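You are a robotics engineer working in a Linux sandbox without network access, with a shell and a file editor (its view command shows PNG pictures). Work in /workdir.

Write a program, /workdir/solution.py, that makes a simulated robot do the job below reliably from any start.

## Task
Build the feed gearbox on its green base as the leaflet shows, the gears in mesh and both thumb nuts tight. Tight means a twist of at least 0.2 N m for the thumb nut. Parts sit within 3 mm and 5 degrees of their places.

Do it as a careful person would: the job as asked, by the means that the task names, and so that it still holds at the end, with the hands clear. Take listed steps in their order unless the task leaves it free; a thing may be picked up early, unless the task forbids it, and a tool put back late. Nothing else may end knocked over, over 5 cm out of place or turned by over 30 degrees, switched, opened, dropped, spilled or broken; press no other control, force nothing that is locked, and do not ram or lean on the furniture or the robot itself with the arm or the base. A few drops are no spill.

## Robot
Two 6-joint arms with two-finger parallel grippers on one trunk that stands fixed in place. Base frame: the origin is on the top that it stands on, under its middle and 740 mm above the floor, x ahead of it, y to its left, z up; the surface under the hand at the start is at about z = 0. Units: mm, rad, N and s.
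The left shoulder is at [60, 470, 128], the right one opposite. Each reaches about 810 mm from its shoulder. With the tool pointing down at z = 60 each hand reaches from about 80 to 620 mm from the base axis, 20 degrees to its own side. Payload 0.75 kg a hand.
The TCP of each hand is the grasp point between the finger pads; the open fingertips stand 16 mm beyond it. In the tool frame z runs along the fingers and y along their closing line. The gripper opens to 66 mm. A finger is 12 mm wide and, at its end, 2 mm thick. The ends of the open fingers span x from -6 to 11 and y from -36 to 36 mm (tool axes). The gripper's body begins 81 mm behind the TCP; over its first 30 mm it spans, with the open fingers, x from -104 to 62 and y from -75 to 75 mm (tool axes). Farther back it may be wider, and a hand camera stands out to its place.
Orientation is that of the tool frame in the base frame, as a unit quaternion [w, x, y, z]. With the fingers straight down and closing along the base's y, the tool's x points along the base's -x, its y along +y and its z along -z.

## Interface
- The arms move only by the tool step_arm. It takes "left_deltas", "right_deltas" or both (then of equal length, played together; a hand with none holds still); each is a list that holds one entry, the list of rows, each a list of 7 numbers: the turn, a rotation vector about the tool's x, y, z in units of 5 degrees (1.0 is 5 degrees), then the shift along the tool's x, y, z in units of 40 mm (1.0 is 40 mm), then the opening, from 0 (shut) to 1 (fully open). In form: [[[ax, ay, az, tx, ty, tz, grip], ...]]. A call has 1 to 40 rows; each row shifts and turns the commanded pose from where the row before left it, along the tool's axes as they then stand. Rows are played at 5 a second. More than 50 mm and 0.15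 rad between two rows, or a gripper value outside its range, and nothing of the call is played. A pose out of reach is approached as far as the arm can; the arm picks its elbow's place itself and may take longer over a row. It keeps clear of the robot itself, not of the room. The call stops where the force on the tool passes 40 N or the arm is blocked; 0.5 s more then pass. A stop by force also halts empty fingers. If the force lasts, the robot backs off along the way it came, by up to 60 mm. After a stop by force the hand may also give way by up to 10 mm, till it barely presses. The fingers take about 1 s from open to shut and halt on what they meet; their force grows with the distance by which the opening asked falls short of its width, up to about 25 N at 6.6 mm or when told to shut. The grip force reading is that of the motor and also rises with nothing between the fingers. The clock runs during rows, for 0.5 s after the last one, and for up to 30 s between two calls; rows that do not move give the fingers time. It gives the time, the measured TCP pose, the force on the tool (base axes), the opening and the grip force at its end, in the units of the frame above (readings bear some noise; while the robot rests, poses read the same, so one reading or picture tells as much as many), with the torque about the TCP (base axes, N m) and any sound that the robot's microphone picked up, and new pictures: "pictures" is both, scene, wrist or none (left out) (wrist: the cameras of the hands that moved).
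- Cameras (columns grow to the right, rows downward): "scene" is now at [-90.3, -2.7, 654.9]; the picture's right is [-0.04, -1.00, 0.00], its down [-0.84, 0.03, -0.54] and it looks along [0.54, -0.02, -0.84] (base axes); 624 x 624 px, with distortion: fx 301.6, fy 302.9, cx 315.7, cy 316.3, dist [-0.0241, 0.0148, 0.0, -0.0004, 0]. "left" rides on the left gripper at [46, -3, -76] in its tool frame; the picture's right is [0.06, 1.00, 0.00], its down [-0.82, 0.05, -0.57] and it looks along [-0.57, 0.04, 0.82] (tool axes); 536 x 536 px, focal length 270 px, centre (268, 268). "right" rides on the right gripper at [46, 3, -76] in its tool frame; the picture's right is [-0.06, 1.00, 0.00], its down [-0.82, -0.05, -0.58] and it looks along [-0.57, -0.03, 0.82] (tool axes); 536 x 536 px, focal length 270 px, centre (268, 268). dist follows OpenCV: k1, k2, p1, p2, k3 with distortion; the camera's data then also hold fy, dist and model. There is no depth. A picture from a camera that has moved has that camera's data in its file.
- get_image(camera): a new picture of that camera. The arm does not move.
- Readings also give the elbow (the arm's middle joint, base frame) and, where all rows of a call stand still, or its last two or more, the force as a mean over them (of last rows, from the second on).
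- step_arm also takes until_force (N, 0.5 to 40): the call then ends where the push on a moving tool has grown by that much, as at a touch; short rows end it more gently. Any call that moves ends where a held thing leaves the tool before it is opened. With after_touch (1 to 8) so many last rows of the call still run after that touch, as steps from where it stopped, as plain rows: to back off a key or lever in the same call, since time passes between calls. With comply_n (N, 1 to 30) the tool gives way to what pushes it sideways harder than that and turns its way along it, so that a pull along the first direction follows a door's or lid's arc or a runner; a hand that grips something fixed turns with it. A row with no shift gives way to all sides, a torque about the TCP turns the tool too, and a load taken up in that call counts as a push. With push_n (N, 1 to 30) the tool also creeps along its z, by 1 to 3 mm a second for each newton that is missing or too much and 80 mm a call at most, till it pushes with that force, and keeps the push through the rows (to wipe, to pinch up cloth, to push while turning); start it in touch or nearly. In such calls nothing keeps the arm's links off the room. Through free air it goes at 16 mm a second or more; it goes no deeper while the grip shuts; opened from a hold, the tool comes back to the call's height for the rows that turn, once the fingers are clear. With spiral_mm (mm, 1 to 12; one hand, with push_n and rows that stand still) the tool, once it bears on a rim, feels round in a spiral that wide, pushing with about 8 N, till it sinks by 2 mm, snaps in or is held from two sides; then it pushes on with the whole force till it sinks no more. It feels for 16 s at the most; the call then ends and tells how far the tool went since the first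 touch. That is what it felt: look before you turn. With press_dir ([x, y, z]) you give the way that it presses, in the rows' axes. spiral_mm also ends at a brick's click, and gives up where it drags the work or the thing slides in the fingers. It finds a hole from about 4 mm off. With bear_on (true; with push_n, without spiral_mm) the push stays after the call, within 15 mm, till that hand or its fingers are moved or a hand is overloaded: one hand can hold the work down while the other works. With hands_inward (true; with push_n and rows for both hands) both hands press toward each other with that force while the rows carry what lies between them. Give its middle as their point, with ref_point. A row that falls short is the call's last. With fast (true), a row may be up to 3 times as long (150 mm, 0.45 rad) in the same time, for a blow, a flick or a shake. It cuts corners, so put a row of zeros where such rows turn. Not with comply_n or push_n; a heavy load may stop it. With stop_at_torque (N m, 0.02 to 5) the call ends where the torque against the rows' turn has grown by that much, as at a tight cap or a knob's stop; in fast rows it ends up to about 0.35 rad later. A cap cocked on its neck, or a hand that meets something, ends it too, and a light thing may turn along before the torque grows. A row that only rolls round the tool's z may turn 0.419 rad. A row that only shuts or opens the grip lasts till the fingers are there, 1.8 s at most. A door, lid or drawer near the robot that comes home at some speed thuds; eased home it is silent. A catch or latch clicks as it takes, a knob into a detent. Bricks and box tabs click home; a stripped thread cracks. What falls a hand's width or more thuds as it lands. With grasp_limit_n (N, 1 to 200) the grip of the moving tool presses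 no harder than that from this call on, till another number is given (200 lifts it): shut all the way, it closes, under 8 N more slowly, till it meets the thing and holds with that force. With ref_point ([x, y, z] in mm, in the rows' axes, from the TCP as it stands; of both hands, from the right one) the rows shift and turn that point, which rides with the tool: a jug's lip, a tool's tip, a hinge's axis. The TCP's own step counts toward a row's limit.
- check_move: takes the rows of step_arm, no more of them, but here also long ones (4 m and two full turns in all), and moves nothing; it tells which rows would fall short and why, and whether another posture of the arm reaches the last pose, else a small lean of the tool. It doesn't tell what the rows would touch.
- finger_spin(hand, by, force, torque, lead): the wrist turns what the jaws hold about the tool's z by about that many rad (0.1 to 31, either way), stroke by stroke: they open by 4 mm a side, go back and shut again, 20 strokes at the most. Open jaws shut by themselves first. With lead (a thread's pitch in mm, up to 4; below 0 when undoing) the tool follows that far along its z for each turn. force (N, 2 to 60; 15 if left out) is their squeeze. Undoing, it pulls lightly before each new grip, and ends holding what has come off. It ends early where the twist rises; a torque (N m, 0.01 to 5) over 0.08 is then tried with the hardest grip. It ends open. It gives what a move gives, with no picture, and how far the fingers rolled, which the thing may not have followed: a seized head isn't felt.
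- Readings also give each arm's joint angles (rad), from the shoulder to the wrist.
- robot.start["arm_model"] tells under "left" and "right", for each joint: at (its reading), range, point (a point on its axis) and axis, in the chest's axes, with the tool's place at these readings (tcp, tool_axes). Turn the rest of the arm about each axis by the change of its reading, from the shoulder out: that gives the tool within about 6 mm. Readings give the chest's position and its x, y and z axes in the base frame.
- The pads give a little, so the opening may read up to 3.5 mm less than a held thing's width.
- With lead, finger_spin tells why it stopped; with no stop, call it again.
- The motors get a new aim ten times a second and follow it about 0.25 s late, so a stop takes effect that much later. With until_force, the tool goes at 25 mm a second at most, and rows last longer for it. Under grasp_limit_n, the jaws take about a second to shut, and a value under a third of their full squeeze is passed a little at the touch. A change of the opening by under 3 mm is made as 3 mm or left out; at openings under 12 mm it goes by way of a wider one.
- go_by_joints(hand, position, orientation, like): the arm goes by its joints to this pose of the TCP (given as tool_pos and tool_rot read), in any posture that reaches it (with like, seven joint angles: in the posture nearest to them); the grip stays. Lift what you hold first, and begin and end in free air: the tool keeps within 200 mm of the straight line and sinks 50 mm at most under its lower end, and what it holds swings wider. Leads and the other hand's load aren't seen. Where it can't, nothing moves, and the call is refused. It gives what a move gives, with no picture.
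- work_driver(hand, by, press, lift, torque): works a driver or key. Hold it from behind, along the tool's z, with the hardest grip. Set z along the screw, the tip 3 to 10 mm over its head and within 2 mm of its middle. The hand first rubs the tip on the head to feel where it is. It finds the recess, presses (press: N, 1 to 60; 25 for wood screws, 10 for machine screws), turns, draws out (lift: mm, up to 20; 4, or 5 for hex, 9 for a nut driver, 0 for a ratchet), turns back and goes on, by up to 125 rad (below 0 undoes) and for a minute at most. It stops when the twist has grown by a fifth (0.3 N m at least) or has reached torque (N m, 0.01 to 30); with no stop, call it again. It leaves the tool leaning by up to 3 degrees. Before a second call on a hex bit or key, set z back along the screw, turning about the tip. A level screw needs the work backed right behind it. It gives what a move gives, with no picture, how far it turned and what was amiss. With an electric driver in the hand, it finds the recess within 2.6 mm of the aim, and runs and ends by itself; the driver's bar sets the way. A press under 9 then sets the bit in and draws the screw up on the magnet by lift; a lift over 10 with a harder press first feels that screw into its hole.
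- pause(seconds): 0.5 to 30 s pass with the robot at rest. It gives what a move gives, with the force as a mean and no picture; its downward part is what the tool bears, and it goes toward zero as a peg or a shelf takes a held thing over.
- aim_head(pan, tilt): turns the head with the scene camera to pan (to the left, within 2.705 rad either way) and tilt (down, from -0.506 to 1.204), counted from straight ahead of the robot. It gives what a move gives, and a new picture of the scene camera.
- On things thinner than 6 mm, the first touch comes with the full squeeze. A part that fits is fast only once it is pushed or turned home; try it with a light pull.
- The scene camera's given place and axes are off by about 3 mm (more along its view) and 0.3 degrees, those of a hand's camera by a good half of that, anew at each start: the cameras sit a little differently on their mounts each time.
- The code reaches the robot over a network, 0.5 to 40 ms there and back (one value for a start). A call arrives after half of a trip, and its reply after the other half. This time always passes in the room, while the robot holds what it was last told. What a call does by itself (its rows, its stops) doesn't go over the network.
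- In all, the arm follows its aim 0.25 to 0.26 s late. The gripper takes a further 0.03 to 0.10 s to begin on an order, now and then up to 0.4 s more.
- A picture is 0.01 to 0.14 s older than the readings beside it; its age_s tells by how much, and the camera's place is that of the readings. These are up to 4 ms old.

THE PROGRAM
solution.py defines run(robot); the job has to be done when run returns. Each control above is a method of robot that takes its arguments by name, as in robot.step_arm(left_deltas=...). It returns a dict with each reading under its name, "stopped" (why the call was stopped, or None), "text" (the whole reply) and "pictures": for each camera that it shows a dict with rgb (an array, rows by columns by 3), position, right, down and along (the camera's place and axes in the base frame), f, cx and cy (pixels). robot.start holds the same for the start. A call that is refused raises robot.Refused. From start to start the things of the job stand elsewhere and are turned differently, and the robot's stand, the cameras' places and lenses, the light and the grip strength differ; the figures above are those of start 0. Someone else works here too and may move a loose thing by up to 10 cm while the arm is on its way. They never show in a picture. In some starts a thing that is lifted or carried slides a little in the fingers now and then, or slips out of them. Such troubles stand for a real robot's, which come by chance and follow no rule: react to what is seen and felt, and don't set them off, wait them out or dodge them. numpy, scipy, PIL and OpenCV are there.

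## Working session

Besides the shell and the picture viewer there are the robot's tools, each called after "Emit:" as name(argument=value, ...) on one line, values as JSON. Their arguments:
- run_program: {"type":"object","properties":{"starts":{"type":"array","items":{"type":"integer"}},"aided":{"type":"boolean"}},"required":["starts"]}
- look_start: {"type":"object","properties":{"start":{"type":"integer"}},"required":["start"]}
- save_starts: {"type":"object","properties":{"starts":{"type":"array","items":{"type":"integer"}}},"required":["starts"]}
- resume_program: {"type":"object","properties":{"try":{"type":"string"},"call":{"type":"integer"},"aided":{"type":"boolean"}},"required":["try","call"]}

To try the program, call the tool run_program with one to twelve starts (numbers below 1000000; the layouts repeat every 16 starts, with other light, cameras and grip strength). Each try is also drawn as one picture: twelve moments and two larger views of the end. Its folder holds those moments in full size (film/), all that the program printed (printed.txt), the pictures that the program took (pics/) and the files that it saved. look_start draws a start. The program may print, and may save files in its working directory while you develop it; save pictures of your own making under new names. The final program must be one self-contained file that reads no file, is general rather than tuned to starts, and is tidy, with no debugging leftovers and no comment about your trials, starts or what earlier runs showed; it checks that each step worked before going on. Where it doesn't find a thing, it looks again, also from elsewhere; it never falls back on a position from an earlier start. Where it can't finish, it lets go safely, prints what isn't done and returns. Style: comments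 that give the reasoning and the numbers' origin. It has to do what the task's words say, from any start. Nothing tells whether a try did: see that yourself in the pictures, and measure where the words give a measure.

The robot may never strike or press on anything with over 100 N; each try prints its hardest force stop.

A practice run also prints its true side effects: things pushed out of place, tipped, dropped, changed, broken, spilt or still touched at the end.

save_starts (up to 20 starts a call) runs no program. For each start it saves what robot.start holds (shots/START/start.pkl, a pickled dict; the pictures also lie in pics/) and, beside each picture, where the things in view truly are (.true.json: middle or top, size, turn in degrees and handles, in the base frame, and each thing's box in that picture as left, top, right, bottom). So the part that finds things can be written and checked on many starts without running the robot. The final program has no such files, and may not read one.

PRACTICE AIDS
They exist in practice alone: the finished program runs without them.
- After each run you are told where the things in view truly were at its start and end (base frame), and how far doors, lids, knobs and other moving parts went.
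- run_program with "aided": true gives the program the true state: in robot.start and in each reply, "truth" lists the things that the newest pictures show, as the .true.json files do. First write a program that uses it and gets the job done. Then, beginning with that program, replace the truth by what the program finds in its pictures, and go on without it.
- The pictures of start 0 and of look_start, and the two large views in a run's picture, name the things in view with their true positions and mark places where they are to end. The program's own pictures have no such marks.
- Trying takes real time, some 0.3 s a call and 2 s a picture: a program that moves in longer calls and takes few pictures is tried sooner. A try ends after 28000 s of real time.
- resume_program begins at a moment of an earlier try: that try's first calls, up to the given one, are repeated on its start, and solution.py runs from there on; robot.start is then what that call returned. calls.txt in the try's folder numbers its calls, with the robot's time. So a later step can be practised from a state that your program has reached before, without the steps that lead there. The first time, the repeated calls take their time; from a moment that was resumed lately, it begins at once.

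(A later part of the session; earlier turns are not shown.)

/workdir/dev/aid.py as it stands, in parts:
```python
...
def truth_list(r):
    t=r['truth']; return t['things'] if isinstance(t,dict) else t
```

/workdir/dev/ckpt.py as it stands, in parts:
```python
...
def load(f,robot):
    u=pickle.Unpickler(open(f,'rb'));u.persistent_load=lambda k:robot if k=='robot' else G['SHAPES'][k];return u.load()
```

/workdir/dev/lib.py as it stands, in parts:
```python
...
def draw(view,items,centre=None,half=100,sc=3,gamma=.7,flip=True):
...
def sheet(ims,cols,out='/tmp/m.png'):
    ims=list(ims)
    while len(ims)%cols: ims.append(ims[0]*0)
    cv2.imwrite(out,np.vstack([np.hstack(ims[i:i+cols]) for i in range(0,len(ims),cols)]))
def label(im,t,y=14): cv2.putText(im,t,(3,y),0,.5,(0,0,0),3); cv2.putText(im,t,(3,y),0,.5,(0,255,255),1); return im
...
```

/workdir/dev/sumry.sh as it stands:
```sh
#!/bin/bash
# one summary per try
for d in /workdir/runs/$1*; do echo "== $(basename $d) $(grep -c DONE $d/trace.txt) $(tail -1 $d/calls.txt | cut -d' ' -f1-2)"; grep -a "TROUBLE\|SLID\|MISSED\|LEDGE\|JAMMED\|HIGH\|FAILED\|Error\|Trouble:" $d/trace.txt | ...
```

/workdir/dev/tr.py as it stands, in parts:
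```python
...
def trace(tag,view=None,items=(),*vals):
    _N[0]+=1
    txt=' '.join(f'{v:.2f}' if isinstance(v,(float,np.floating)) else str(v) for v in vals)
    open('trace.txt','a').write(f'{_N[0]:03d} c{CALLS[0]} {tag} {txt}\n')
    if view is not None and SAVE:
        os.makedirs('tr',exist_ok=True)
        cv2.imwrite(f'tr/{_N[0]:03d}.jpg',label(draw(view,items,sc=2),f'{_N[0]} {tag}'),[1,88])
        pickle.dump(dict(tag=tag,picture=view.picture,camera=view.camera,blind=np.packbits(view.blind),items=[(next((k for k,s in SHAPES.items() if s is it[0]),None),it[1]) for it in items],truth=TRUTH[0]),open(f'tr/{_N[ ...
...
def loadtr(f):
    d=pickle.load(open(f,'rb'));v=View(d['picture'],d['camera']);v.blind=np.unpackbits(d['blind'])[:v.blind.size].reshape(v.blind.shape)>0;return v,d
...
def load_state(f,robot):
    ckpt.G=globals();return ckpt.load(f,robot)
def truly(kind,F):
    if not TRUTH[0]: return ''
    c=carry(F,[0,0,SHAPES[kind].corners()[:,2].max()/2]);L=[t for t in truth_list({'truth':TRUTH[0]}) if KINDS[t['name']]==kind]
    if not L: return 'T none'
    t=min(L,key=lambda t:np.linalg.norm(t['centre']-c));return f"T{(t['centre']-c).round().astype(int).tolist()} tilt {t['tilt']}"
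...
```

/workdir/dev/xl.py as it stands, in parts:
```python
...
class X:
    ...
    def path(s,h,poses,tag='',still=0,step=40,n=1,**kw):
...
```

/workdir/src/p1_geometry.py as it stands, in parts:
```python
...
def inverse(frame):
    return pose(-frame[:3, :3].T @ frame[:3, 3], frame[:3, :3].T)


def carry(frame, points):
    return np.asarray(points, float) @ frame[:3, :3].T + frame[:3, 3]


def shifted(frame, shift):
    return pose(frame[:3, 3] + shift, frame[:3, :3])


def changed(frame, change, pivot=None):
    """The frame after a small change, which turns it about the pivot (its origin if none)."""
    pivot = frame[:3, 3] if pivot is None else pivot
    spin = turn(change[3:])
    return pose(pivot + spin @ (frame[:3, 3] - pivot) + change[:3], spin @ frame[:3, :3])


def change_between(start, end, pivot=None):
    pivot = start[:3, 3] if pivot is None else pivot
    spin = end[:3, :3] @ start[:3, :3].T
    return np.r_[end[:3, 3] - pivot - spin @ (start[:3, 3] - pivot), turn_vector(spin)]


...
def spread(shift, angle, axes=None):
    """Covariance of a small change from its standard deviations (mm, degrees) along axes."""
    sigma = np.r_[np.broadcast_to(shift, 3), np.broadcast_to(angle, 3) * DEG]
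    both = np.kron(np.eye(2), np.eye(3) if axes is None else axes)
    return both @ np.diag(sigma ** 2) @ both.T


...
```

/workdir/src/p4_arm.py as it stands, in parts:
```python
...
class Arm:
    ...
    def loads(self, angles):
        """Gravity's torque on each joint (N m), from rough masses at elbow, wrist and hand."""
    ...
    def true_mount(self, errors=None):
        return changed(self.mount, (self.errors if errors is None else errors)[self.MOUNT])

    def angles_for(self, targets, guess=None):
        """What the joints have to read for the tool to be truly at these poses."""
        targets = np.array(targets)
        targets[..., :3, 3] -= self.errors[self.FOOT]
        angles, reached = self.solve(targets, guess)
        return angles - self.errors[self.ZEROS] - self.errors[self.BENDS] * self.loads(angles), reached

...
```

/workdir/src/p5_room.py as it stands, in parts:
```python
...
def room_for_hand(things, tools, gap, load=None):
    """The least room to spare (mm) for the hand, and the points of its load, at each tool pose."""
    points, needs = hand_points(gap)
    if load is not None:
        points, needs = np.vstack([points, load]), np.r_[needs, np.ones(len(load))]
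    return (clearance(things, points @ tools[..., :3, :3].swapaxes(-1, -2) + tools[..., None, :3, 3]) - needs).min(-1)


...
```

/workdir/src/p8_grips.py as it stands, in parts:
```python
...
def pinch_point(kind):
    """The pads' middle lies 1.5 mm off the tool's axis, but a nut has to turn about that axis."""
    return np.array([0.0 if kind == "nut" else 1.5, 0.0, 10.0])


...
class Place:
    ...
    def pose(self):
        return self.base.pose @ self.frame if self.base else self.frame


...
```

```bash
cd /workdir; dev/sumry.sh 020 140 12
```

```text
== 020_start10 1 405 1211.1
097 c132 hold collar 0.77 0.81 SLID [-0.2 0.12 -0.21 0.46 -2.1 0.04] 18.50 T[5, -4, 0] tilt 1
112 c150 hold output gear 0.09 0.63 SLID [-0.72 -0.05 5.39 -0.12 -0.62 -0.24] 55.00 T[5, -4, 0] tilt 1
120 c156 LEDGE 
123 c158 LEDGE 
126 c160 LEDGE 
150 c192 hold bush 0.64 0.71 SLID [-1.11 -1.62 2.79 0.08 3.14 1.39] 22.20 T[6, -5, 1] tilt 1
158 c201 LEDGE 
162 c204 HIGH 
171 c216 hold bush 0.72 0.77 SLID [-0.18 -1.7 0.87 -1.28 1.82 0.26] 22.20 T[6, -6, 0] tilt 1
179 c223 LEDGE 
183 c226 HIGH 
201 c246 HIGH 
== 020_start11 1 431 1232.0
099 c122 MISSED 
107 c132 MISSED 
166 c200 MISSED 
176 c208 LEDGE 
179 c210 LEDGE 
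217 c258 LEDGE 
== 020_start12 1 415 1177.1
066 c93 MISSED 
074 c99 MISSED 
111 c141 hold collar 0.76 0.80 SLID [ 0.17 0.12 0.16 0.48 -1.31 0.06] 18.80 T[5, -1, 0] tilt 2
157 c195 hold bush 0.71 0.77 SLID [ 0.26 0.22 0.32 1.16 -3.53 0.43] 22.80 T[6, -1, 0] tilt 1
166 c206 LEDGE 
169 c208 LEDGE 
179 c221 hold bush 0.75 0.81 SLID [-0.17 0.18 0.2 1.18 -3.66 0.33] 22.80 T[6, -1, 0] tilt 0
188 c229 LEDGE 
198 c242 hold bush 0.73 0.79 SLID [ 0.44 0.21 -0.15 1.24 -2.45 0.02] 22.80 T[6, -1, 0] tilt 0
221 c276 hold nut 0.54 0.60 SLID [ 0.11 0.12 -0.17 -0.47 1.77 0.09] 26.70 T[6, -1, -1] tilt 1
== 020_start13 1 557 1471.3
100 c130 MISSED 
102 c132 hold collar 0.75 0.78 SLID [ 0.13 -0.06 0.27 0.55 -1.16 0.27] 18.90 T[4, 4, -1] tilt 1
150 c194 hold bush 0.71 0.76 SLID [ 0.43 -0.29 -0.18 -0.16 -2.87 -0.12] 22.20 T[3, 3, -1] tilt 1
173 c220 MISSED 
232 c305 TROUBLE the nut could not be picked up
263 c356 TROUBLE the nut could not be picked up
== 020_start14 1 447 1245.5
024 c32 MISSED 
054 c72 hold shaft 0.66 0.70 SLID [ 1.98 -0.19 -1.07 0.2 5.18 -0.7 ] 10.90 T[-5, 1, -1] tilt 1
152 c196 hold bush 0.58 0.66 SLID [-0.96 0.07 2.58 -0.03 2.5 0.28] 22.60 T[-5, 2, 2] tilt 1
174 c222 MISSED 
255 c353 TROUBLE the fingers closed to 0.0 mm, which is not the nut's width
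257 c358 TROUBLE the right arm was stopped in row 12 (right hand): the arm was blocked (arm near the robot's body); the commanded pose is no
== 020_start15 1 410 1176.8
066 c89 MISSED 
151 c191 hold bush 0.80 0.85 SLID [-0.02 -0.22 -0.02 0.11 5.41 -1.42] 22.80 T[-4, -4, 0] tilt 0
166 c210 hold bush 0.75 0.79 SLID [ 0.28 0.02 0.93 0.94 -2.73 0.2 ] 22.80 T[-4, -3, -1] tilt 0
169 c212 hold bush 0.62 0.66 SLID [-0.04 -0.11 0.59 -0.89 0.33 -0.43] 22.80 T[-3, -3, 0] tilt 3
182 c229 hold bush 0.81 0.86 SLID [-0.2 -0.03 0.45 0.02 -5.41 0.01] 22.30 T[-3, -3, 0] tilt 1
191 c240 LEDGE 
194 c242 LEDGE 
197 c244 LEDGE 
== 020_start5 1 335 923.2
092 c117 hold collar 0.81 0.85 SLID [-0.13 0.2 1.28 -0.19 0.47 -0.19] 18.80 T[-3, 0, 0] tilt 0
157 c196 hold bush 0.73 0.82 SLID [ 1.09 0.18 -1.81 0.8 -2.65 0.34] 22.30 T[-1, 0, -1] tilt 0
198 c248 hold nut 0.51 0.54 SLID [ 2.06 -0.26 -2.18 -0.95 -17.81 -2.19] 26.50 T[-1, 3, -3] tilt 1
== 020_start9 0 102 265.6
076 c98 hold pinion 0.60 0.68 SLID [-2.64 -0.27 4.41 -0.12 -6.66 2.12] 18.80 T[-3, -5, 5] tilt 0
077 c98 TROUBLE the hand can't set the pinion down in this grip
078 c101 TROUBLE the hand can't set the pinion down in this grip
079 c102 TROUBLE the hand can't set the pinion down in this grip
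<run_path>.Trouble: the pinion could not be fitted
```

```bash
cd /workdir; cat > /tmp/ms.py <<'E'
import re,sys,glob
for d in sorted(glob.glob(f'/workdir/runs/{sys.argv[1]}*')):
  L=[re.sub(' +',' ',l.strip()) for l in open(d+'/trace.txt')]
  for i,l in enumerate(L):
    if sys.argv[2] in l:
        h=[x for x in L[:i] if ' hold ' in x][-1]
        print(d[-7:],l[:3],h[h.find('hold')+5:h.find('hold')+11],h[h.find('T['):],'|',L[i-2][9:],'|',L[i-1][9:])
E
python3 /tmp/ms.py 020 MISSED; python3 /tmp/ms.py 020 LEDGE
```

```text
start11 099 collar T[1, 6, -1] tilt 1 | above [ 0.29 -0.29 55.52] 0.12 [-2.1 -2.3 -0.1] | sink 45 r1.6 [-1.3 2.09 52.49] 0.94 [2.7 6.7 4.1]
start11 107 collar T[2, 6, 0] tilt 1 | above [ 0.24 0.8 54.53] 0.12 [ 1.1 4.1 -2.1] | sink 45 r2.0 [-2.27 0.01 52.85] 0.94 [0.8 1.7 0.3]
start11 166 bush 0 T[2, 4, 0] tilt 1 | above [ 0.29 -0.11 26.89] 0.13 [ 2. -5.2 0.7] | sink 18 r1.6 [ 2.4 1.48 24.7 ] 0.92 [-2.6 7.8 3.8]
start12 066 double T[6, 0, 0] tilt 1 | bove [-0.09 -0.64 58.43] 0.23 [-2.2 -8.7 -2.9] | ink 45 r1.6 [-0.32 1.81 52.21] 1.02 [2.8 9.8 5.5]
start12 074 double T[7, 0, 0] tilt 1 | bove [ 0.54 -0.2 55.18] 0.06 [ 2.5 8.4 -2.8] | ink 45 r2.0 [ 0.14 -0.16 50.7 ] 0.27 [ 2.2 7.2 -1.1]
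start13 100 collar T[3, 4, -2] tilt 1 | above [ 0.21 -0.33 55.18] 0.08 [ 4.7 13.7 0.6] | sink 45 r1.6 [-1.94 1.52 52.07] 0.61 [ 3. 12.2 3.9]
start13 173 bush 0 T[3, 3, -1] tilt 0 | above [ 0.52 -1.18 27.71] 0.16 [ 2.6 -4.8 -0.8] | sink 18 r1.6 [ 5.18 0.68 24.85] 1.38 [-2.5 5.8 6.6]
start14 024 shaft  T[-5, 2, 0] tilt 0 | bove [ 0.01 -0.64 20.04] 0.28 [-2.1 4.2 0.2] | ink 9 r1.6 [ 2.07 0.81 15.31] 0.36 [-4.1 10.9 1.1]
start14 174 bush 0 T[-7, 2, -2] tilt 2 | above [ 0.65 -0.02 28.15] 0.14 [ 0.7 -3.5 -1.4] | sink 18 r1.6 [ 4.08 1.29 26.88] 1.18 [-3.5 10.4 3.6]
start15 066 double T[-3, -3, 0] tilt 1 | bove [ 1.88 -0.84 53.98] 0.28 [ 1.1 1.7 -5.9] | ink 45 r1.6 [-1.44 -1.55 52.38] 0.62 [ 1.4 4.7 -1.4]
start10 120 output T[4, -4, 0] tilt 1 | sink 14 r0.0 [ 0.1 0.75 18.17] 0.51 [ 0.4 1.7 -0.5] | sink 5 r1.0 [-0.54 0.2 8.77] 0.58 [ 2.9 7.5 -0.5]
start10 123 output T[4, -4, 0] tilt 1 | sink 14 r0.0 [ 0.78 -0.43 14.32] 0.12 [ 0.1 -0.5 -6.3] | sink 5 r1.5 [-0.37 -0.27 8.76] 0.65 [ 2.8 7.4 -0.2]
start10 126 output T[4, -4, 0] tilt 1 | sink 14 r0.0 [ 1.07 -0.64 13.42] 0.11 [ 0.1 0.2 -5.3] | sink 5 r2.5 [-0.14 -0.61 8.87] 0.57 [ 2. 7.8 -1.4]
start10 158 bush 0 T[7, -5, 0] tilt 2 | sink 12 r0.0 [ 0.37 -0.57 15.17] 0.47 [-0.6 0.1 2.9] | sink 3 r1.0 [ 0.49 -1.1 6.64] 0.14 [-2.2 6.8 2.6]
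start10 179 bush 0 T[6, -6, 0] tilt 1 | sink 12 r0.0 [-0.4 -1.11 11.18] 0.31 [-0.3 1.7 2.5] | sink 3 r1.0 [-0.07 -0.38 8.18] 0.09 [-3.6 12.8 6.3]
start11 176 bush 0 T[1, 5, 0] tilt 3 | sink 12 r0.0 [ 1.1 0.51 15.05] 0.15 [-0.3 -0.4 2.9] | sink 3 r1.0 [0.92 0.7 8.38] 0.47 [-2.7 8.7 2.9]
start11 179 bush 0 T[1, 5, 0] tilt 3 | sink 12 r0.0 [ 0.18 0.77 14.48] 0.19 [-0.9 2.9 -3.5] | sink 3 r1.5 [0.83 0.37 6.54] 0.18 [-1.6 4.4 2.1]
start11 217 bush 0 T[1, 4, 0] tilt 1 | sink 12 r0.0 [ 0.74 0.73 11.81] 0.24 [ 1. -2.9 2. ] | sink 3 r1.0 [ 0.58 -0.03 8.11] 0.21 [-4.9 14.8 1. ]
start12 166 bush 0 T[6, -1, -1] tilt 4 | sink 12 r0.0 [-0.05 -0.32 16.52] 0.35 [-1.3 -0.3 3. ] | sink 3 r1.0 [ 1.58 -0.21 10.88] 0.49 [-2.6 7.5 3.9]
start12 169 bush 0 T[6, -1, -1] tilt 4 | sink 12 r0.0 [-0.23 -1.02 12.2 ] 0.10 [-0.9 1.4 -5.4] | sink 3 r1.5 [ 0.3 -0.53 8.89] 0.15 [-4.1 6.9 0.8]
start12 188 bush 0 T[5, -1, 0] tilt 3 | sink 12 r0.0 [ 2.11 0.86 15.03] 0.07 [ 0.4 -1.2 2.3] | sink 3 r1.0 [1.95 0.78 7.95] 0.27 [-2.3 6.3 2.7]
start15 191 bush 0 T[-4, -3, 1] tilt 4 | sink 12 r0.0 [ 1.84 0.33 12.39] 0.21 [-2. 3.2 4.2] | sink 3 r1.0 [1.86 0.19 7.39] 0.19 [-3.7 11.8 4.4]
start15 194 bush 0 T[-4, -3, 1] tilt 4 | sink 12 r0.0 [ 1.75 -0.24 10.19] 0.07 [-0.1 0.8 -3.5] | sink 3 r1.5 [1.57 0.18 6.95] 0.44 [-1.4 3.8 5.7]
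start15 197 bush 0 T[-4, -3, 1] tilt 4 | sink 12 r0.0 [ 1.45 -0.69 9.78] 0.23 [-1.4 -0.3 -4.5] | sink 3 r2.5 [0.9 0.31 6.58] 0.31 [-2.5 8.7 1.9]
```

```bash
cd /workdir; sed -n '195,212p' runs/020_start5/trace.txt | sed 's/  */ /g' | cut -c1-140; echo; sed -n '214,234p' runs/020_start13/trace.txt | sed 's/  */ /g' | cut -c1-140;echo; sed -n '250,262p' runs/020_start14/trace.txt | sed 's/  */ /g' | cut -c1-140
```

```text
195 c246 hold nut 0.72 0.72 [ 0.11 -0.01 -0.09 -0.04 -0.88 -0.02] 26.50 T[-1, 0, -2] tilt 0
196 c247 hold nut 0.53 0.53 [ 0.03 0. -0.12 -0.04 -0.09 -0.01] 26.50 T[-1, 1, -1] tilt 2
197 c247 register 0.95 63 [-0.84 0.27 0.02 -0.09 -0.08 0.18]
198 c248 hold nut 0.51 0.54 SLID [ 2.06 -0.26 -2.18 -0.95 -17.81 -2.19] 26.50 T[-1, 3, -3] tilt 1
199 c248 register 0.97 56 [-0.06 0.19 -0.39 0.04 -0.08 -0.12]
200 c250 above [-0.68 -0.05 13.72] 0.12 [ 0.9 -0.2 4.3]
201 c251 sink 3 r1.0 [ 2.4 -1.17 9.88] 1.08 [-2.6 8.4 13.6]
202 c252 stroke 3.90 -0.15 [231.62 93.97 76.97] 25.00 stopped in row 32 (left hand): the torque grew by the amount asked; the commanded pose
203 c253 twist 0.24 [231.48 94.09 76.94] 25.00
204 c254 twist 0.34 [231.61 94.03 77.01] 25.10
205 c255 twist 0.39 [231.62 94.05 76.9 ] 25.10
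206 c256 twist 0.46 [231.53 94.07 76.98] 25.10
207 c258 register 0.72 65 [-0.13 -0.01 -0.11 -0.09 -0.03 0.03]
208 c258 nut seen 0.73 [ 0.9 -0.01 8.02] True T[-1, 2, -2] tilt 0
209 c261 survey [('nut', [419, -294]), ('nut', [271, -561])]
210 c262 examine nut nut 0.67 111 shaft 0.14 129 [ 421.51 -290.6 1.59] 0.72 T[-3, -1, -1] tilt 0
211 c263 examine nut nut 0.67 111 [ 421.23 -291.14 2.11] 0.74 T[-3, -1, -2] tilt 0
212 c266 closed 26.90

214 c277 survey [('nut', [132, -318]), ('nut', [257, -241])]
215 c278 examine nut nut 0.72 102 [ 260.45 -235.35 8.09] 17.47 T[6, 1, 3] tilt 0
216 c279 examine nut nut 0.66 113 [ 257.57 -241.42 10.92] 0.58 T[8, 5, 0] tilt 0
217 c282 survey [('nut', [132, -318]), ('nut', [257, -241])]
218 c283 examine nut nut 0.73 102 [ 260.09 -235.15 10.04] 19.88 T[7, 1, 1] tilt 0
219 c284 examine nut nut 0.66 111 [ 257.75 -241.5 11.09] 0.75 T[8, 5, -1] tilt 0
220 c287 survey [('nut', [132, -318]), ('nut', [257, -241])]
221 c288 examine nut nut 0.71 102 [ 260.96 -235.77 8.33] 18.41 T[6, 1, 3] tilt 0
222 c289 examine nut nut 0.66 111 [ 257.89 -241.53 11.2 ] 0.80 T[8, 5, -1] tilt 0
223 c292 survey [('nut', [132, -318]), ('nut', [257, -241])]
224 c293 examine nut nut 0.72 102 [ 261.6 -235.01 6.87] 18.66 T[6, 0, 4] tilt 0
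225 c294 examine nut nut 0.67 113 [ 257.61 -241.57 11.09] 0.13 T[8, 5, -1] tilt 0
226 c297 survey [('nut', [132, -318]), ('nut', [257, -241])]
227 c298 examine nut nut 0.71 103 [ 260.34 -236.16 7.48] 17.82 T[7, 2, 3] tilt 0
228 c299 examine nut nut 0.65 111 [ 257.63 -241.8 11.17] 0.65 T[8, 5, -1] tilt 0
229 c302 survey [('nut', [132, -318]), ('nut', [257, -241])]
230 c303 examine nut nut 0.76 100 [ 261.19 -235.31 5.57] 15.70 T[6, 0, 5] tilt 0
231 c304 examine nut nut 0.68 111 [ 257.65 -241.75 11.43] 0.39 T[8, 5, -1] tilt 0
232 c305 TROUBLE the nut could not be picked up
233 c308 survey [('nut', [132, -318]), ('nut', [257, -241])]
234 c309 examine nut nut 0.72 103 [ 260.73 -235.83 8.79] 17.14 T[6, 1, 2] tilt 0

250 c340 examine nut nut 0.77 79 [ 199.88 -476.56 8.32] 0.05 T[-7, 3, -8] tilt 0
251 c343 survey [('nut', [199, -476])]
252 c344 examine nut nut 0.76 106 [ 199.25 -476.35 1.36] 0.27 T[-6, 2, -1] tilt 0
253 c346 examine nut nut 0.76 102 [ 200.94 -473.88 3.71] 11.76 T[-7, 1, -3] tilt 0
254 c353 closed 0.00
255 c353 TROUBLE the fingers closed to 0.0 mm, which is not the nut's width
256 c357 survey [('nut', [200, -473])]
257 c358 TROUBLE the right arm was stopped in row 12 (right hand): the arm was blocked (arm near the robot's body); the commanded pose is no
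258 c360 survey [('nut', [200, -473])]
259 c361 examine nut nut 0.75 97 [ 201.55 -472.73 4.12] 16.50 T[-7, 1, -3] tilt 0
260 c362 examine nut nut 0.69 107 [ 199.32 -476.06 1.38] 1.06 T[-6, 2, -1] tilt 0
261 c365 closed 26.90
262 c366 hold nut 0.76 0.77 [-0.27 0.05 0.4 0.05 0.24 0.19] 26.90 T[-6, 3, -1] tilt 1
```

```bash
cd /workdir; cat > /tmp/n1.py <<'E'
for f in('lib','aid','tr'): exec(open(f'/workdir/dev/{f}.py').read())
ims=[]
for r,n in (('020_start13',215),('020_start13',216),('020_start5',195),('020_start5',196),('020_start5',198),('020_start5',208)):
    fn=f'/workdir/runs/{r}/tr/{n:03d}.pkl'
    if not os.path.exists(fn): fn=f'/workdir/runs/{r}/tr/{n-1:03d}.pkl'
    v,d=loadtr(fn);k,F=d['items'][0]
    if k=='base': k='nut';F=F@pose([-92,0,67.4])
    ims.append(label(draw(v,[(SHAPES[k],F)],carry(F,[0,0,10]),50,5,gamma=.55),str(n)))
sheet(ims,3)
E
python3 /tmp/n1.py; cat > /tmp/fr.py <<'E'
for f in('lib','aid','tr'): exec(open(f'/workdir/dev/{f}.py').read())
for d in sorted(glob.glob('/workdir/runs/018*'))[:8]:
    b=load_state(sorted(glob.glob(d+'/ck/*step1.pkl'))[0],None)[0]
    f=open(d+'/moves.pkl','rb');M=[]
    while 1:
        try:M.append(pickle.load(f))
        except EOFError:break
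    for arm in b.arms:
        m=[x for x in M if x['side']==arm.side and np.abs(x['force'][2])<8]
        E=np.array([x['end'] for x in m]);lag=np.array([x['cmd']-x['end'] for x in m]);mv=np.array([x['path'][-1]-(x['path'][-3] if len(x['path'])>2 else x['start']) for x in m]);G=arm.loads(E)
        out=[]
        for j in (0,1,2,4):
            ok=np.abs(mv[:,j])>.01;s=np.sign(mv[ok,j]);A=np.c_[s,G[ok,j],np.ones(ok.sum())]
            c=least_squares(lambda c:(A@c-lag[ok,j]*1000),np.zeros(3),loss='soft_l1').x;r=A@c-lag[ok,j]*1000
            out.append(f'J{j+1} b{c[0]:5.1f} g{c[1]:5.1f} r{1.48*np.median(abs(r)):4.1f}')
        print(d[-7:],arm.side[0],' | '.join(out))
E
python3 /tmp/fr.py
```

```text
_start0 l J1 b  5.3 g -4.0 r 4.6 | J2 b  7.2 g -1.9 r 5.0 | J3 b  7.9 g -6.3 r 4.7 | J5 b  2.0 g-14.3 r 4.6
_start0 r J1 b  8.8 g -0.2 r 3.6 | J2 b  8.5 g -2.7 r11.4 | J3 b  9.4 g -3.8 r 5.7 | J5 b  2.3 g  0.5 r 3.9
_start1 l J1 b  5.6 g  0.0 r 3.9 | J2 b  9.4 g -2.2 r 4.5 | J3 b  7.9 g -1.3 r 4.8 | J5 b  2.7 g 15.1 r 5.4
_start1 r J1 b  7.1 g  0.2 r 4.3 | J2 b  9.7 g -3.0 r 4.9 | J3 b  7.1 g -2.3 r 4.9 | J5 b  1.9 g  1.5 r 4.3
_start2 l J1 b  3.6 g  0.0 r 4.9 | J2 b  8.1 g -2.1 r 4.8 | J3 b  7.7 g -3.8 r 5.2 | J5 b  1.2 g -9.6 r 3.3
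_start2 r J1 b  2.1 g  0.0 r 5.4 | J2 b  9.2 g -0.7 r 6.6 | J3 b  9.2 g -3.6 r 9.2 | J5 b  2.4 g-20.2 r 8.7
_start3 l J1 b  5.1 g  0.8 r 4.1 | J2 b  9.5 g -3.3 r 3.6 | J3 b  7.8 g  0.9 r 4.6 | J5 b  1.8 g  9.7 r 5.3
_start3 r J1 b  7.1 g -0.8 r 4.3 | J2 b 10.1 g -2.3 r 4.3 | J3 b  8.8 g -0.8 r 5.4 | J5 b  2.9 g-16.8 r 4.9
_start4 l J1 b  3.6 g  0.1 r 4.0 | J2 b  9.4 g -2.3 r 4.5 | J3 b 10.6 g-10.3 r 6.8 | J5 b  1.1 g -1.7 r 4.3
_start4 r J1 b  3.7 g  0.0 r 2.3 | J2 b 11.8 g -4.0 r 3.1 | J3 b  8.3 g  5.8 r 6.7 | J5 b  1.0 g-21.3 r 5.2
_start6 l J1 b  2.3 g -0.1 r 4.2 | J2 b 12.0 g -2.3 r 9.7 | J3 b  8.6 g  4.8 r 7.1 | J5 b  0.7 g-19.9 r 4.8
_start6 r J1 b  3.8 g  0.0 r 4.4 | J2 b  9.0 g -2.3 r 4.0 | J3 b 10.0 g  1.1 r 4.2 | J5 b  2.6 g 10.6 r 4.1
_start7 l J1 b  4.0 g -1.0 r 2.9 | J2 b  8.7 g -1.8 r 6.9 | J3 b  8.3 g -8.4 r 5.3 | J5 b  2.2 g -1.8 r 3.5
_start7 r J1 b  4.5 g  1.9 r 5.4 | J2 b  9.3 g -3.0 r 4.6 | J3 b  9.2 g -3.0 r 5.1 | J5 b  1.3 g -6.7 r 5.0
_start8 l J1 b  5.9 g -0.0 r 3.3 | J2 b  8.0 g -2.0 r 4.4 | J3 b  9.0 g -5.6 r 5.4 | J5 b  1.7 g-44.3 r 3.2
_start8 r J1 b  3.8 g -1.0 r 4.8 | J2 b  9.8 g -1.3 r 5.7 | J3 b 10.9 g -6.2 r 9.3 | J5 b  3.8 g -0.9 r 6.4
```

View /tmp/m.png

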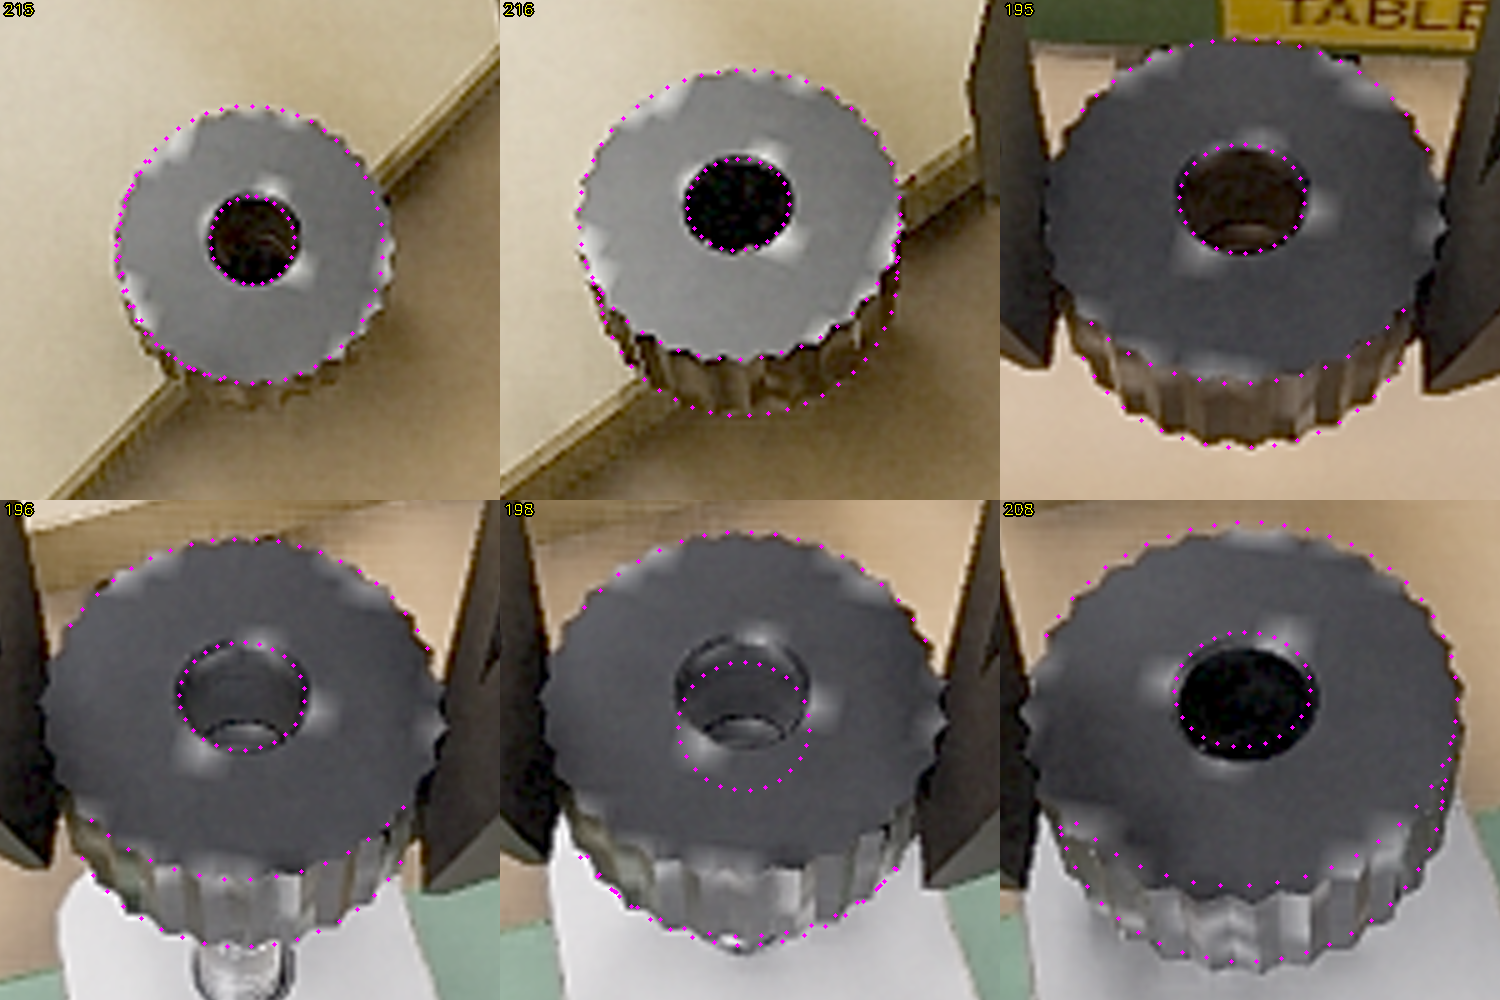

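```bash
cd /workdir; cat > /tmp/h4.py <<'E'
for f in('lib','aid','tr'): exec(open(f'/workdir/dev/{f}.py').read())
import re,collections
from multiprocessing import Pool
def job(d):
    out=[];rows=[]
    L=open(d+'/trace.txt').read().split('\n')
    b=load_state(sorted(glob.glob(d+'/ck/*step1.pkl'))[0],None)[0];first=None
    for i,l in enumerate(L):
        if ' closed ' in l: first=None
        m=re.search(r'^(\d+) c\d+ hold ([a-z ]+) ([\d.-]+) ([\d.-]+) (SLID)? ?\[(.*?)\].*tilt (\d+)',l)
        if not m or 'press' in L[i-1]: continue
        v,dd=loadtr(f'{d}/tr/{m[1]}.pkl');k,F=dd['items'][0];shape=SHAPES[k]
        tools=[v.camera@inverse(a.true_mount()) for a in b.arms]
        if first is None:
            ai=min((0,1),key=lambda j:abs(carry(inverse(tools[j])@F,[0,0,GRIPS[k][1]])[1]))
            ch=np.array(m[6].split(),float);first=changed(inverse(tools[ai])@F,-ch/[1,1,1,57,57,57],carry(inverse(tools[ai])@F@inverse(inverse(tools[ai])@F),pinch_point(k))+ch[:3]);hold=first
        tool=tools[ai];A=tool[:3,:3];pin=carry(tool,pinch_point(k));E=tool@first
        s0=v.fit(shape,tool@hold,spread([1,.4,.8],[.6,.8,2],A),(),E,pin,(5,3,2,1.5,1.5))
        s1=max((v.fit(shape,shifted(E,-dz*UP),spread([.6,.6,5],[.8,.8,2]),(),None,pin,(5,3,2,1.5,1.5)) for dz in (2,5,8,12,16)),key=lambda s:s.score)
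        c=change_between(E,s1.pose,pin)*[1,1,1,57,57,57]
        gain=s1.score-s0.score
        take=gain>.025 and c[2]<-1.5
        found=s1 if take else s0
        hold=inverse(tool)@found.pose
        if take: first=hold
        TRUTH[0]=dd['truth']
        if gain>.015 or s0.score<.5: out.append(f"{d[-11:]} {m[1]} {k} {s0.score:.2f} {s1.score:.2f} old {m[4]} {'TAKE' if take else ''} {c[:3]} {truly(k,found.pose)}")
    return out
with Pool(2) as p:
    for o in p.map(job,sorted(glob.glob('/workdir/runs/018*')+glob.glob('/workdir/runs/020*'))): print('\n'.join(o)) if o else 0
E
time python3 /tmp/h4.py
```

```text
/018_start0 017 shaft 0.26 0.65 old 0.64 TAKE [ -0.26   0.53 -16.69] T[-5, 1, 3] tilt 0
/018_start0 090 pinion 0.71 0.74 old 0.78  [-0.01 -0.28  0.13] T[-4, 1, 1] tilt 0
/018_start0 220 nut 0.46 0.36 old 0.49  [-0.39  0.05  2.36] T[-3, 1, -2] tilt 2
/018_start1 106 collar 0.78 0.79 old 0.79  [ 0.28  0.71 -2.4 ] T[2, 2, -1] tilt 1
/018_start1 189 bush 0.74 0.78 old 0.82  [ 0.31  0.19 -0.35] T[4, 2, -2] tilt 0
/018_start2 094 pinion 0.47 0.41 old 0.65  [ 0.21 -0.06 -1.49] T[-2, 0, 1] tilt 12
/018_start2 096 pinion 0.43 0.40 old 0.71  [ 0.31 -0.03 -1.34] T[-3, 0, 1] tilt 3
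/018_start2 172 bush 0.75 0.76 old 0.80  [-0.41 -0.04 -0.97] T[-1, 2, -2] tilt 1
/018_start3 175 bush 0.76 0.78 old 0.80  [-0.22 -0.25 -0.47] T[8, 0, -1] tilt 1
/018_start4 158 bush 0.76 0.78 old 0.79  [-0.16 -0.3  -0.51] T[2, -3, -1] tilt 1
/018_start4 166 bush 0.09 0.28 old 0.44 TAKE [ -0.84  -0.38 -17.91] T[4, -4, 24] tilt 21
/018_start4 168 bush 0.14 0.11 old 0.25  [-0.09 -0.23 -0.38] T[3, -1, 24] tilt 17
/018_start4 170 bush 0.16 0.12 old 0.28  [ 0.21 -0.07 -0.71] T[4, -2, 25] tilt 18
/018_start6 073 double gear 0.62 0.72 old 0.74 TAKE [-0.09 -0.15 -4.21] T[-2, -3, 0] tilt 10
/018_start6 093 pinion 0.48 0.48 old 0.48  [-0.42  0.28 -0.22] T[0, -4, 0] tilt 1
/018_start6 163 bush 0.46 0.52 old 0.54  [-0.51  0.17 -0.11] T[-1, -2, 0] tilt 1
/018_start6 165 bush 0.47 0.49 old 0.51  [ 0.05  0.07 -0.29] T[-1, -3, -1] tilt 1
/018_start6 203 bush 0.88 0.91 old 0.91  [ 0.27 -0.2   4.57] T[-1, -3, -2] tilt 1
/018_start7 179 bush 0.72 0.74 old 0.73  [-0.1  -0.26 -0.64] T[5, 2, 0] tilt 2
/018_start7 181 bush 0.71 0.74 old 0.73  [-0.06 -0.08  0.26] T[4, 3, -1] tilt 1
/018_start8 104 collar 0.72 0.75 old 0.76 TAKE [ 0.25  0.64 -3.8 ] T[1, -3, 0] tilt 2
/018_start8 148 collar 0.64 0.71 old 0.89  [-0.75 -2.71  2.83] T[1, -2, 0] tilt 2
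020_start10 112 output gear 0.09 0.64 old 0.63 TAKE [ 0.02 -0.27 -5.58] T[5, -4, 0] tilt 1
020_start10 173 bush 0.67 0.69 old 0.70  [-1.15 -0.47 -1.17] T[6, -6, 0] tilt 1
020_start10 218 nut 0.47 0.47 old 0.50  [ 1.55 -0.18 -0.61] T[3, -3, -1] tilt 1
020_start11 170 bush 0.73 0.75 old 0.75  [-0.1   0.16 -0.18] T[1, 5, 0] tilt 3
020_start11 195 bush 0.68 0.72 old 0.69 TAKE [-0.08 -0.07 -2.  ] T[1, 4, 0] tilt 0
020_start12 111 collar 0.76 0.83 old 0.80 TAKE [-0.03  0.28 -1.5 ] T[5, -1, 2] tilt 2
020_start12 157 bush 0.71 0.73 old 0.77  [ 0.13  0.19 -0.52] T[6, -1, 0] tilt 1
020_start12 179 bush 0.75 0.77 old 0.81  [ 0.24 -0.1  -0.3 ] T[6, -1, 0] tilt 0
020_start13 150 bush 0.71 0.75 old 0.76  [-0.55  0.27  0.4 ] T[3, 3, -1] tilt 1
020_start13 167 bush 0.67 0.71 old 0.70  [-0.08 -0.31 -0.86] T[4, 3, -1] tilt 1
020_start14 103 collar 0.78 0.81 old 0.80  [-0.14  0.06 -0.48] T[-5, 3, 0] tilt 1
020_start14 151 bush 0.79 0.80 old 0.81  [-0.23 -0.83  1.22] T[-4, 3, -2] tilt 0
020_start14 152 bush 0.58 0.60 old 0.66  [-0.05  0.22 -0.41] T[-5, 3, 0] tilt 1
020_start15 104 collar 0.83 0.86 old 0.85 TAKE [ 0.06 -0.33 -2.11] T[-3, -3, 0] tilt 2
020_start15 151 bush 0.80 0.83 old 0.85  [-0.61 -0.41  2.32] T[-4, -4, 0] tilt 0
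020_start15 169 bush 0.61 0.63 old 0.66  [-0.23  0.13 -1.23] T[-3, -3, 0] tilt 3
020_start15 182 bush 0.81 0.83 old 0.86  [ 0.29 -0.32 -0.77] T[-3, -3, 0] tilt 1
/020_start5 092 collar 0.81 0.85 old 0.85  [-0.09  0.2  -0.99] T[-3, 0, -1] tilt 0
/020_start5 157 bush 0.73 0.79 old 0.82  [-0.12  0.5   0.13] T[-1, 0, -1] tilt 0
real	0m17.523s
user	0m31.928s
sys	0m1.002s
```

```bash
cd /workdir; sed -n '86,92p' runs/018_start6/trace.txt | sed 's/  */ /g' | cut -c1-140; cat > /tmp/mvd.py <<'E'
for f in('lib','aid','tr'): exec(open(f'/workdir/dev/{f}.py').read())
for d in sorted(sum([glob.glob(f'/workdir/runs/{a}*') for a in sys.argv[1:]],[])):
    seen={};out=[]
    for fn in sorted(glob.glob(d+'/tr/*.pkl')):
        dd=pickle.load(open(fn,'rb'))
        if not dd['truth']: continue
        for t in truth_list({'truth':dd['truth']}):
            c=np.array(t['centre']);k=t['name'];L=seen.setdefault(k,[])
            if t['foot_top_z'][0]<23 and not any(np.linalg.norm(c-p)<5 for p in L):
                n={'gear shaft':6,'flanged bush':3,'thumb nut':2}.get(k,1)
                L.append(c)
                if len(L)>n and not(abs(c[2]-35)<2 and k in('small pinion','double gear')) and not(k=='spacer collar' and abs(c[2]-29)<2): out.append(f"{fn[-7:-4]} {k} {c.astype(int).tolist()} t{t['tilt']}")
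    print(d[-11:],out)
E
python3 /tmp/mvd.py 018 020
```

```text
082 c92 register 0.94 119 [-0.06 0.02 -0.1 -0.04 0.07 -0. ]
083 c92 seen [-0.01 0.36 0.89] 1.02 [-1.5 0.3 11.8]
084 c94 register 0.86 209 [ 0.02 0.37 0.05 -0.12 -0.04 0.02]
085 c94 released 0.83 218 [0.04 0.44 0.27] 0.29 T[-1, -3, -1] tilt 0
086 c96 survey [('pinion', [258, -268]), ('pinion', [180, -455])]
087 c97 examine bush pinion 0.07 146 bush 0.08 115 [ 264.8 -255.95 10.05] 0.05 T[-7, 360, 10] tilt 0
088 c99 survey [('pinion', [285, -356]), ('pinion', [180, -455])]
/018_start0 ['214 thumb nut [298, -25, 9] t0']
/018_start1 ['207 thumb nut [125, 29, 28] t1', '209 thumb nut [130, 26, 9] t0']
/018_start2 ['221 thumb nut [123, 202, 30] t2', '223 thumb nut [124, 203, 9] t0']
/018_start3 ['209 thumb nut [132, 26, 9] t0']
/018_start4 []
/018_start6 ['064 gear shaft [231, -141, 41] t1', '087 small pinion [282, -337, 23] t0', '089 small pinion [292, -367, 23] t0']
/018_start7 ['218 thumb nut [123, 28, 27] t1', '220 thumb nut [133, 29, 9] t0']
/018_start8 ['146 gear shaft [167, -31, 29] t90', '148 gear shaft [91, -128, 6] t90', '153 gear shaft [76, -145, 6] t90']
020_start10 ['088 spacer collar [114, -88, 7] t0', '089 spacer collar [127, -118, 7] t0', '210 thumb nut [129, 21, 31] t1', '212 thumb nut [131, 21, 9] t0']
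020_start11 ['187 flanged bush [277, 308, 30] t0', '228 thumb nut [126, 30, 28] t1', '230 thumb nut [129, 29, 9] t0']
020_start12 ['215 thumb nut [131, 26, 30] t1', '217 thumb nut [131, 27, 9] t0']
020_start13 ['290 thumb nut [127, -22, 30] t1', '292 thumb nut [133, -21, 9] t0']
020_start14 ['114 output gear [-18, -241, 6] t0', '263 thumb nut [123, -202, 25] t1', '265 thumb nut [119, -196, 9] t0']
020_start15 ['205 thumb nut [96, 72, 26] t1', '207 thumb nut [98, 72, 9] t0']
/020_start5 ['192 thumb nut [122, 27, 9] t0']
/020_start9 []
```

```bash
cd /workdir; sed -n '246,249p' runs/020_start14/trace.txt | sed 's/  */ /g' | cut -c1-140; cat > /tmp/d2.py <<'E'
for f in('lib','aid','tr'): exec(open(f'/workdir/dev/{f}.py').read())
d='/workdir/runs/020_start14/'
for fn in sorted(glob.glob(d+'ck/*trouble*')):
    b,place=load_state(fn,None);arm=b.arms[1];print(fn[-16:],arm.tool[:3,3],arm.tool[:3,2],arm.angles,room_for_hand(b.robot_parts,arm.tool[None],40),arm.reply['text'][-200:].split('\n')[-1])
for n in (252,253,259,260):
    v,dd=loadtr(d+f'tr/{n}.pkl');t=v.camera@inverse(arm.true_mount());print(n,t[:3,3],'x',t[:3,0],'z',t[:3,2],arm.angles_for(t)[0],room_for_hand(b.robot_parts,t[None],40),room_for_hand(b.robot_parts,shifted(t,-24*UP)[None],40))
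print(arm.limits)
E
python3 /tmp/d2.py; grep -ah "examine" runs/018*/trace.txt runs/020*/trace.txt | sed 's/  */ /g' | awk '$NF>3' | cut -c1-130
```

```text
246 c335 register 0.72 90 [ 0.28 -0.31 -0.03 -0.01 -0.02 -0.04]
247 c335 nut seen 0.64 [0. 1.56 2.9 ] True T[-5, 2, -2] tilt 0
248 c338 survey [('nut', [200, -479])]
249 c339 examine nut nut 0.66 79 shaft 0.05 97 [ 199.63 -476.5 1.23] 0.08 T[-7, 3, -1] tilt 0
/355_trouble.pkl [ 322.33 -566.4    89.02] [ 0.11 -0.52 -0.85] [ 0.05 -0.24  2.43 -0.7   0.95 -0.16] [32.] head pan, tilt: [-0.002, 0.998]
/358_trouble.pkl [ 172.73 -522.42  133.8 ] [-0.53 -0.37 -0.76] [ 0.12 -0.38  2.44 -0.32  1.69  0.73] [32.] stopped in row 12 (right hand): the arm was blocked (arm near the robot's body); the commanded pose is now the measured one
252 [ 201.31 -479.46   84.43] x [-0.99  0.    0.16] z [-0.16 -0.01 -0.99] [-0.03 -0.56  2.58 -0.02  1.25 -0.06] [9.36] [9.36]
253 [ 201.47 -475.54   72.69] x [-0.81 -0.48  0.34] z [-0.29 -0.18 -0.94] [ 0.18 -0.39  2.55 -0.14  1.28 -0.33] [9.87] [9.87]
259 [ 201.27 -477.58   78.39] x [-0.95 -0.24  0.2 ] z [-0.22  0.1  -0.97] [-0.14 -0.47  2.57  0.06  1.26 -0.44] [12.17] [12.17]
260 [ 202.74 -478.99   51.22] x [-0.98 -0.12  0.16] z [-0.18  0.2  -0.96] [-0.27 -0.41  2.63  0.15  1.13 -0.49] [11.5] [5.53]
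[[-3.05 -1.82  0.03 -3.05 -1.83 -3.05]
 [ 3.05  1.22  3.11  3.05  2.2   3.05]]
070 c80 examine double gear double gear 0.82 280 output gear 0.77 196 [ 170.56 -268.65 5.64] 13.09 T[-2, -2, 1] tilt 13
071 c82 examine double gear double gear 0.82 275 [ 170.78 -268.72 5.64] 13.01 T[-2, -2, 1] tilt 13
108 c144 examine output gear double gear 0.50 280 output gear 0.79 196 [ 171.55 -336.82 7.13] 15.61 T[4, -4, 0] tilt 16
109 c145 examine output gear output gear 0.82 196 [ 171.67 -336.66 7.12] 15.47 T[4, -4, 0] tilt 16
056 c78 examine double gear double gear 0.81 280 output gear 0.67 196 [ 262.99 -386.56 7.66] 13.89 T[3, -1, -1] tilt 14
057 c80 examine double gear double gear 0.81 280 [ 262.71 -386.71 7.7 ] 13.35 T[3, -1, -1] tilt 14
056 c69 examine double gear double gear 0.79 280 output gear 0.66 196 [ 190.91 -128.05 9.04] 19.91 T[1, -2, 1] tilt 20
057 c71 examine double gear double gear 0.78 273 [ 191.01 -128.68 9.09] 19.62 T[0, -1, 1] tilt 20
```

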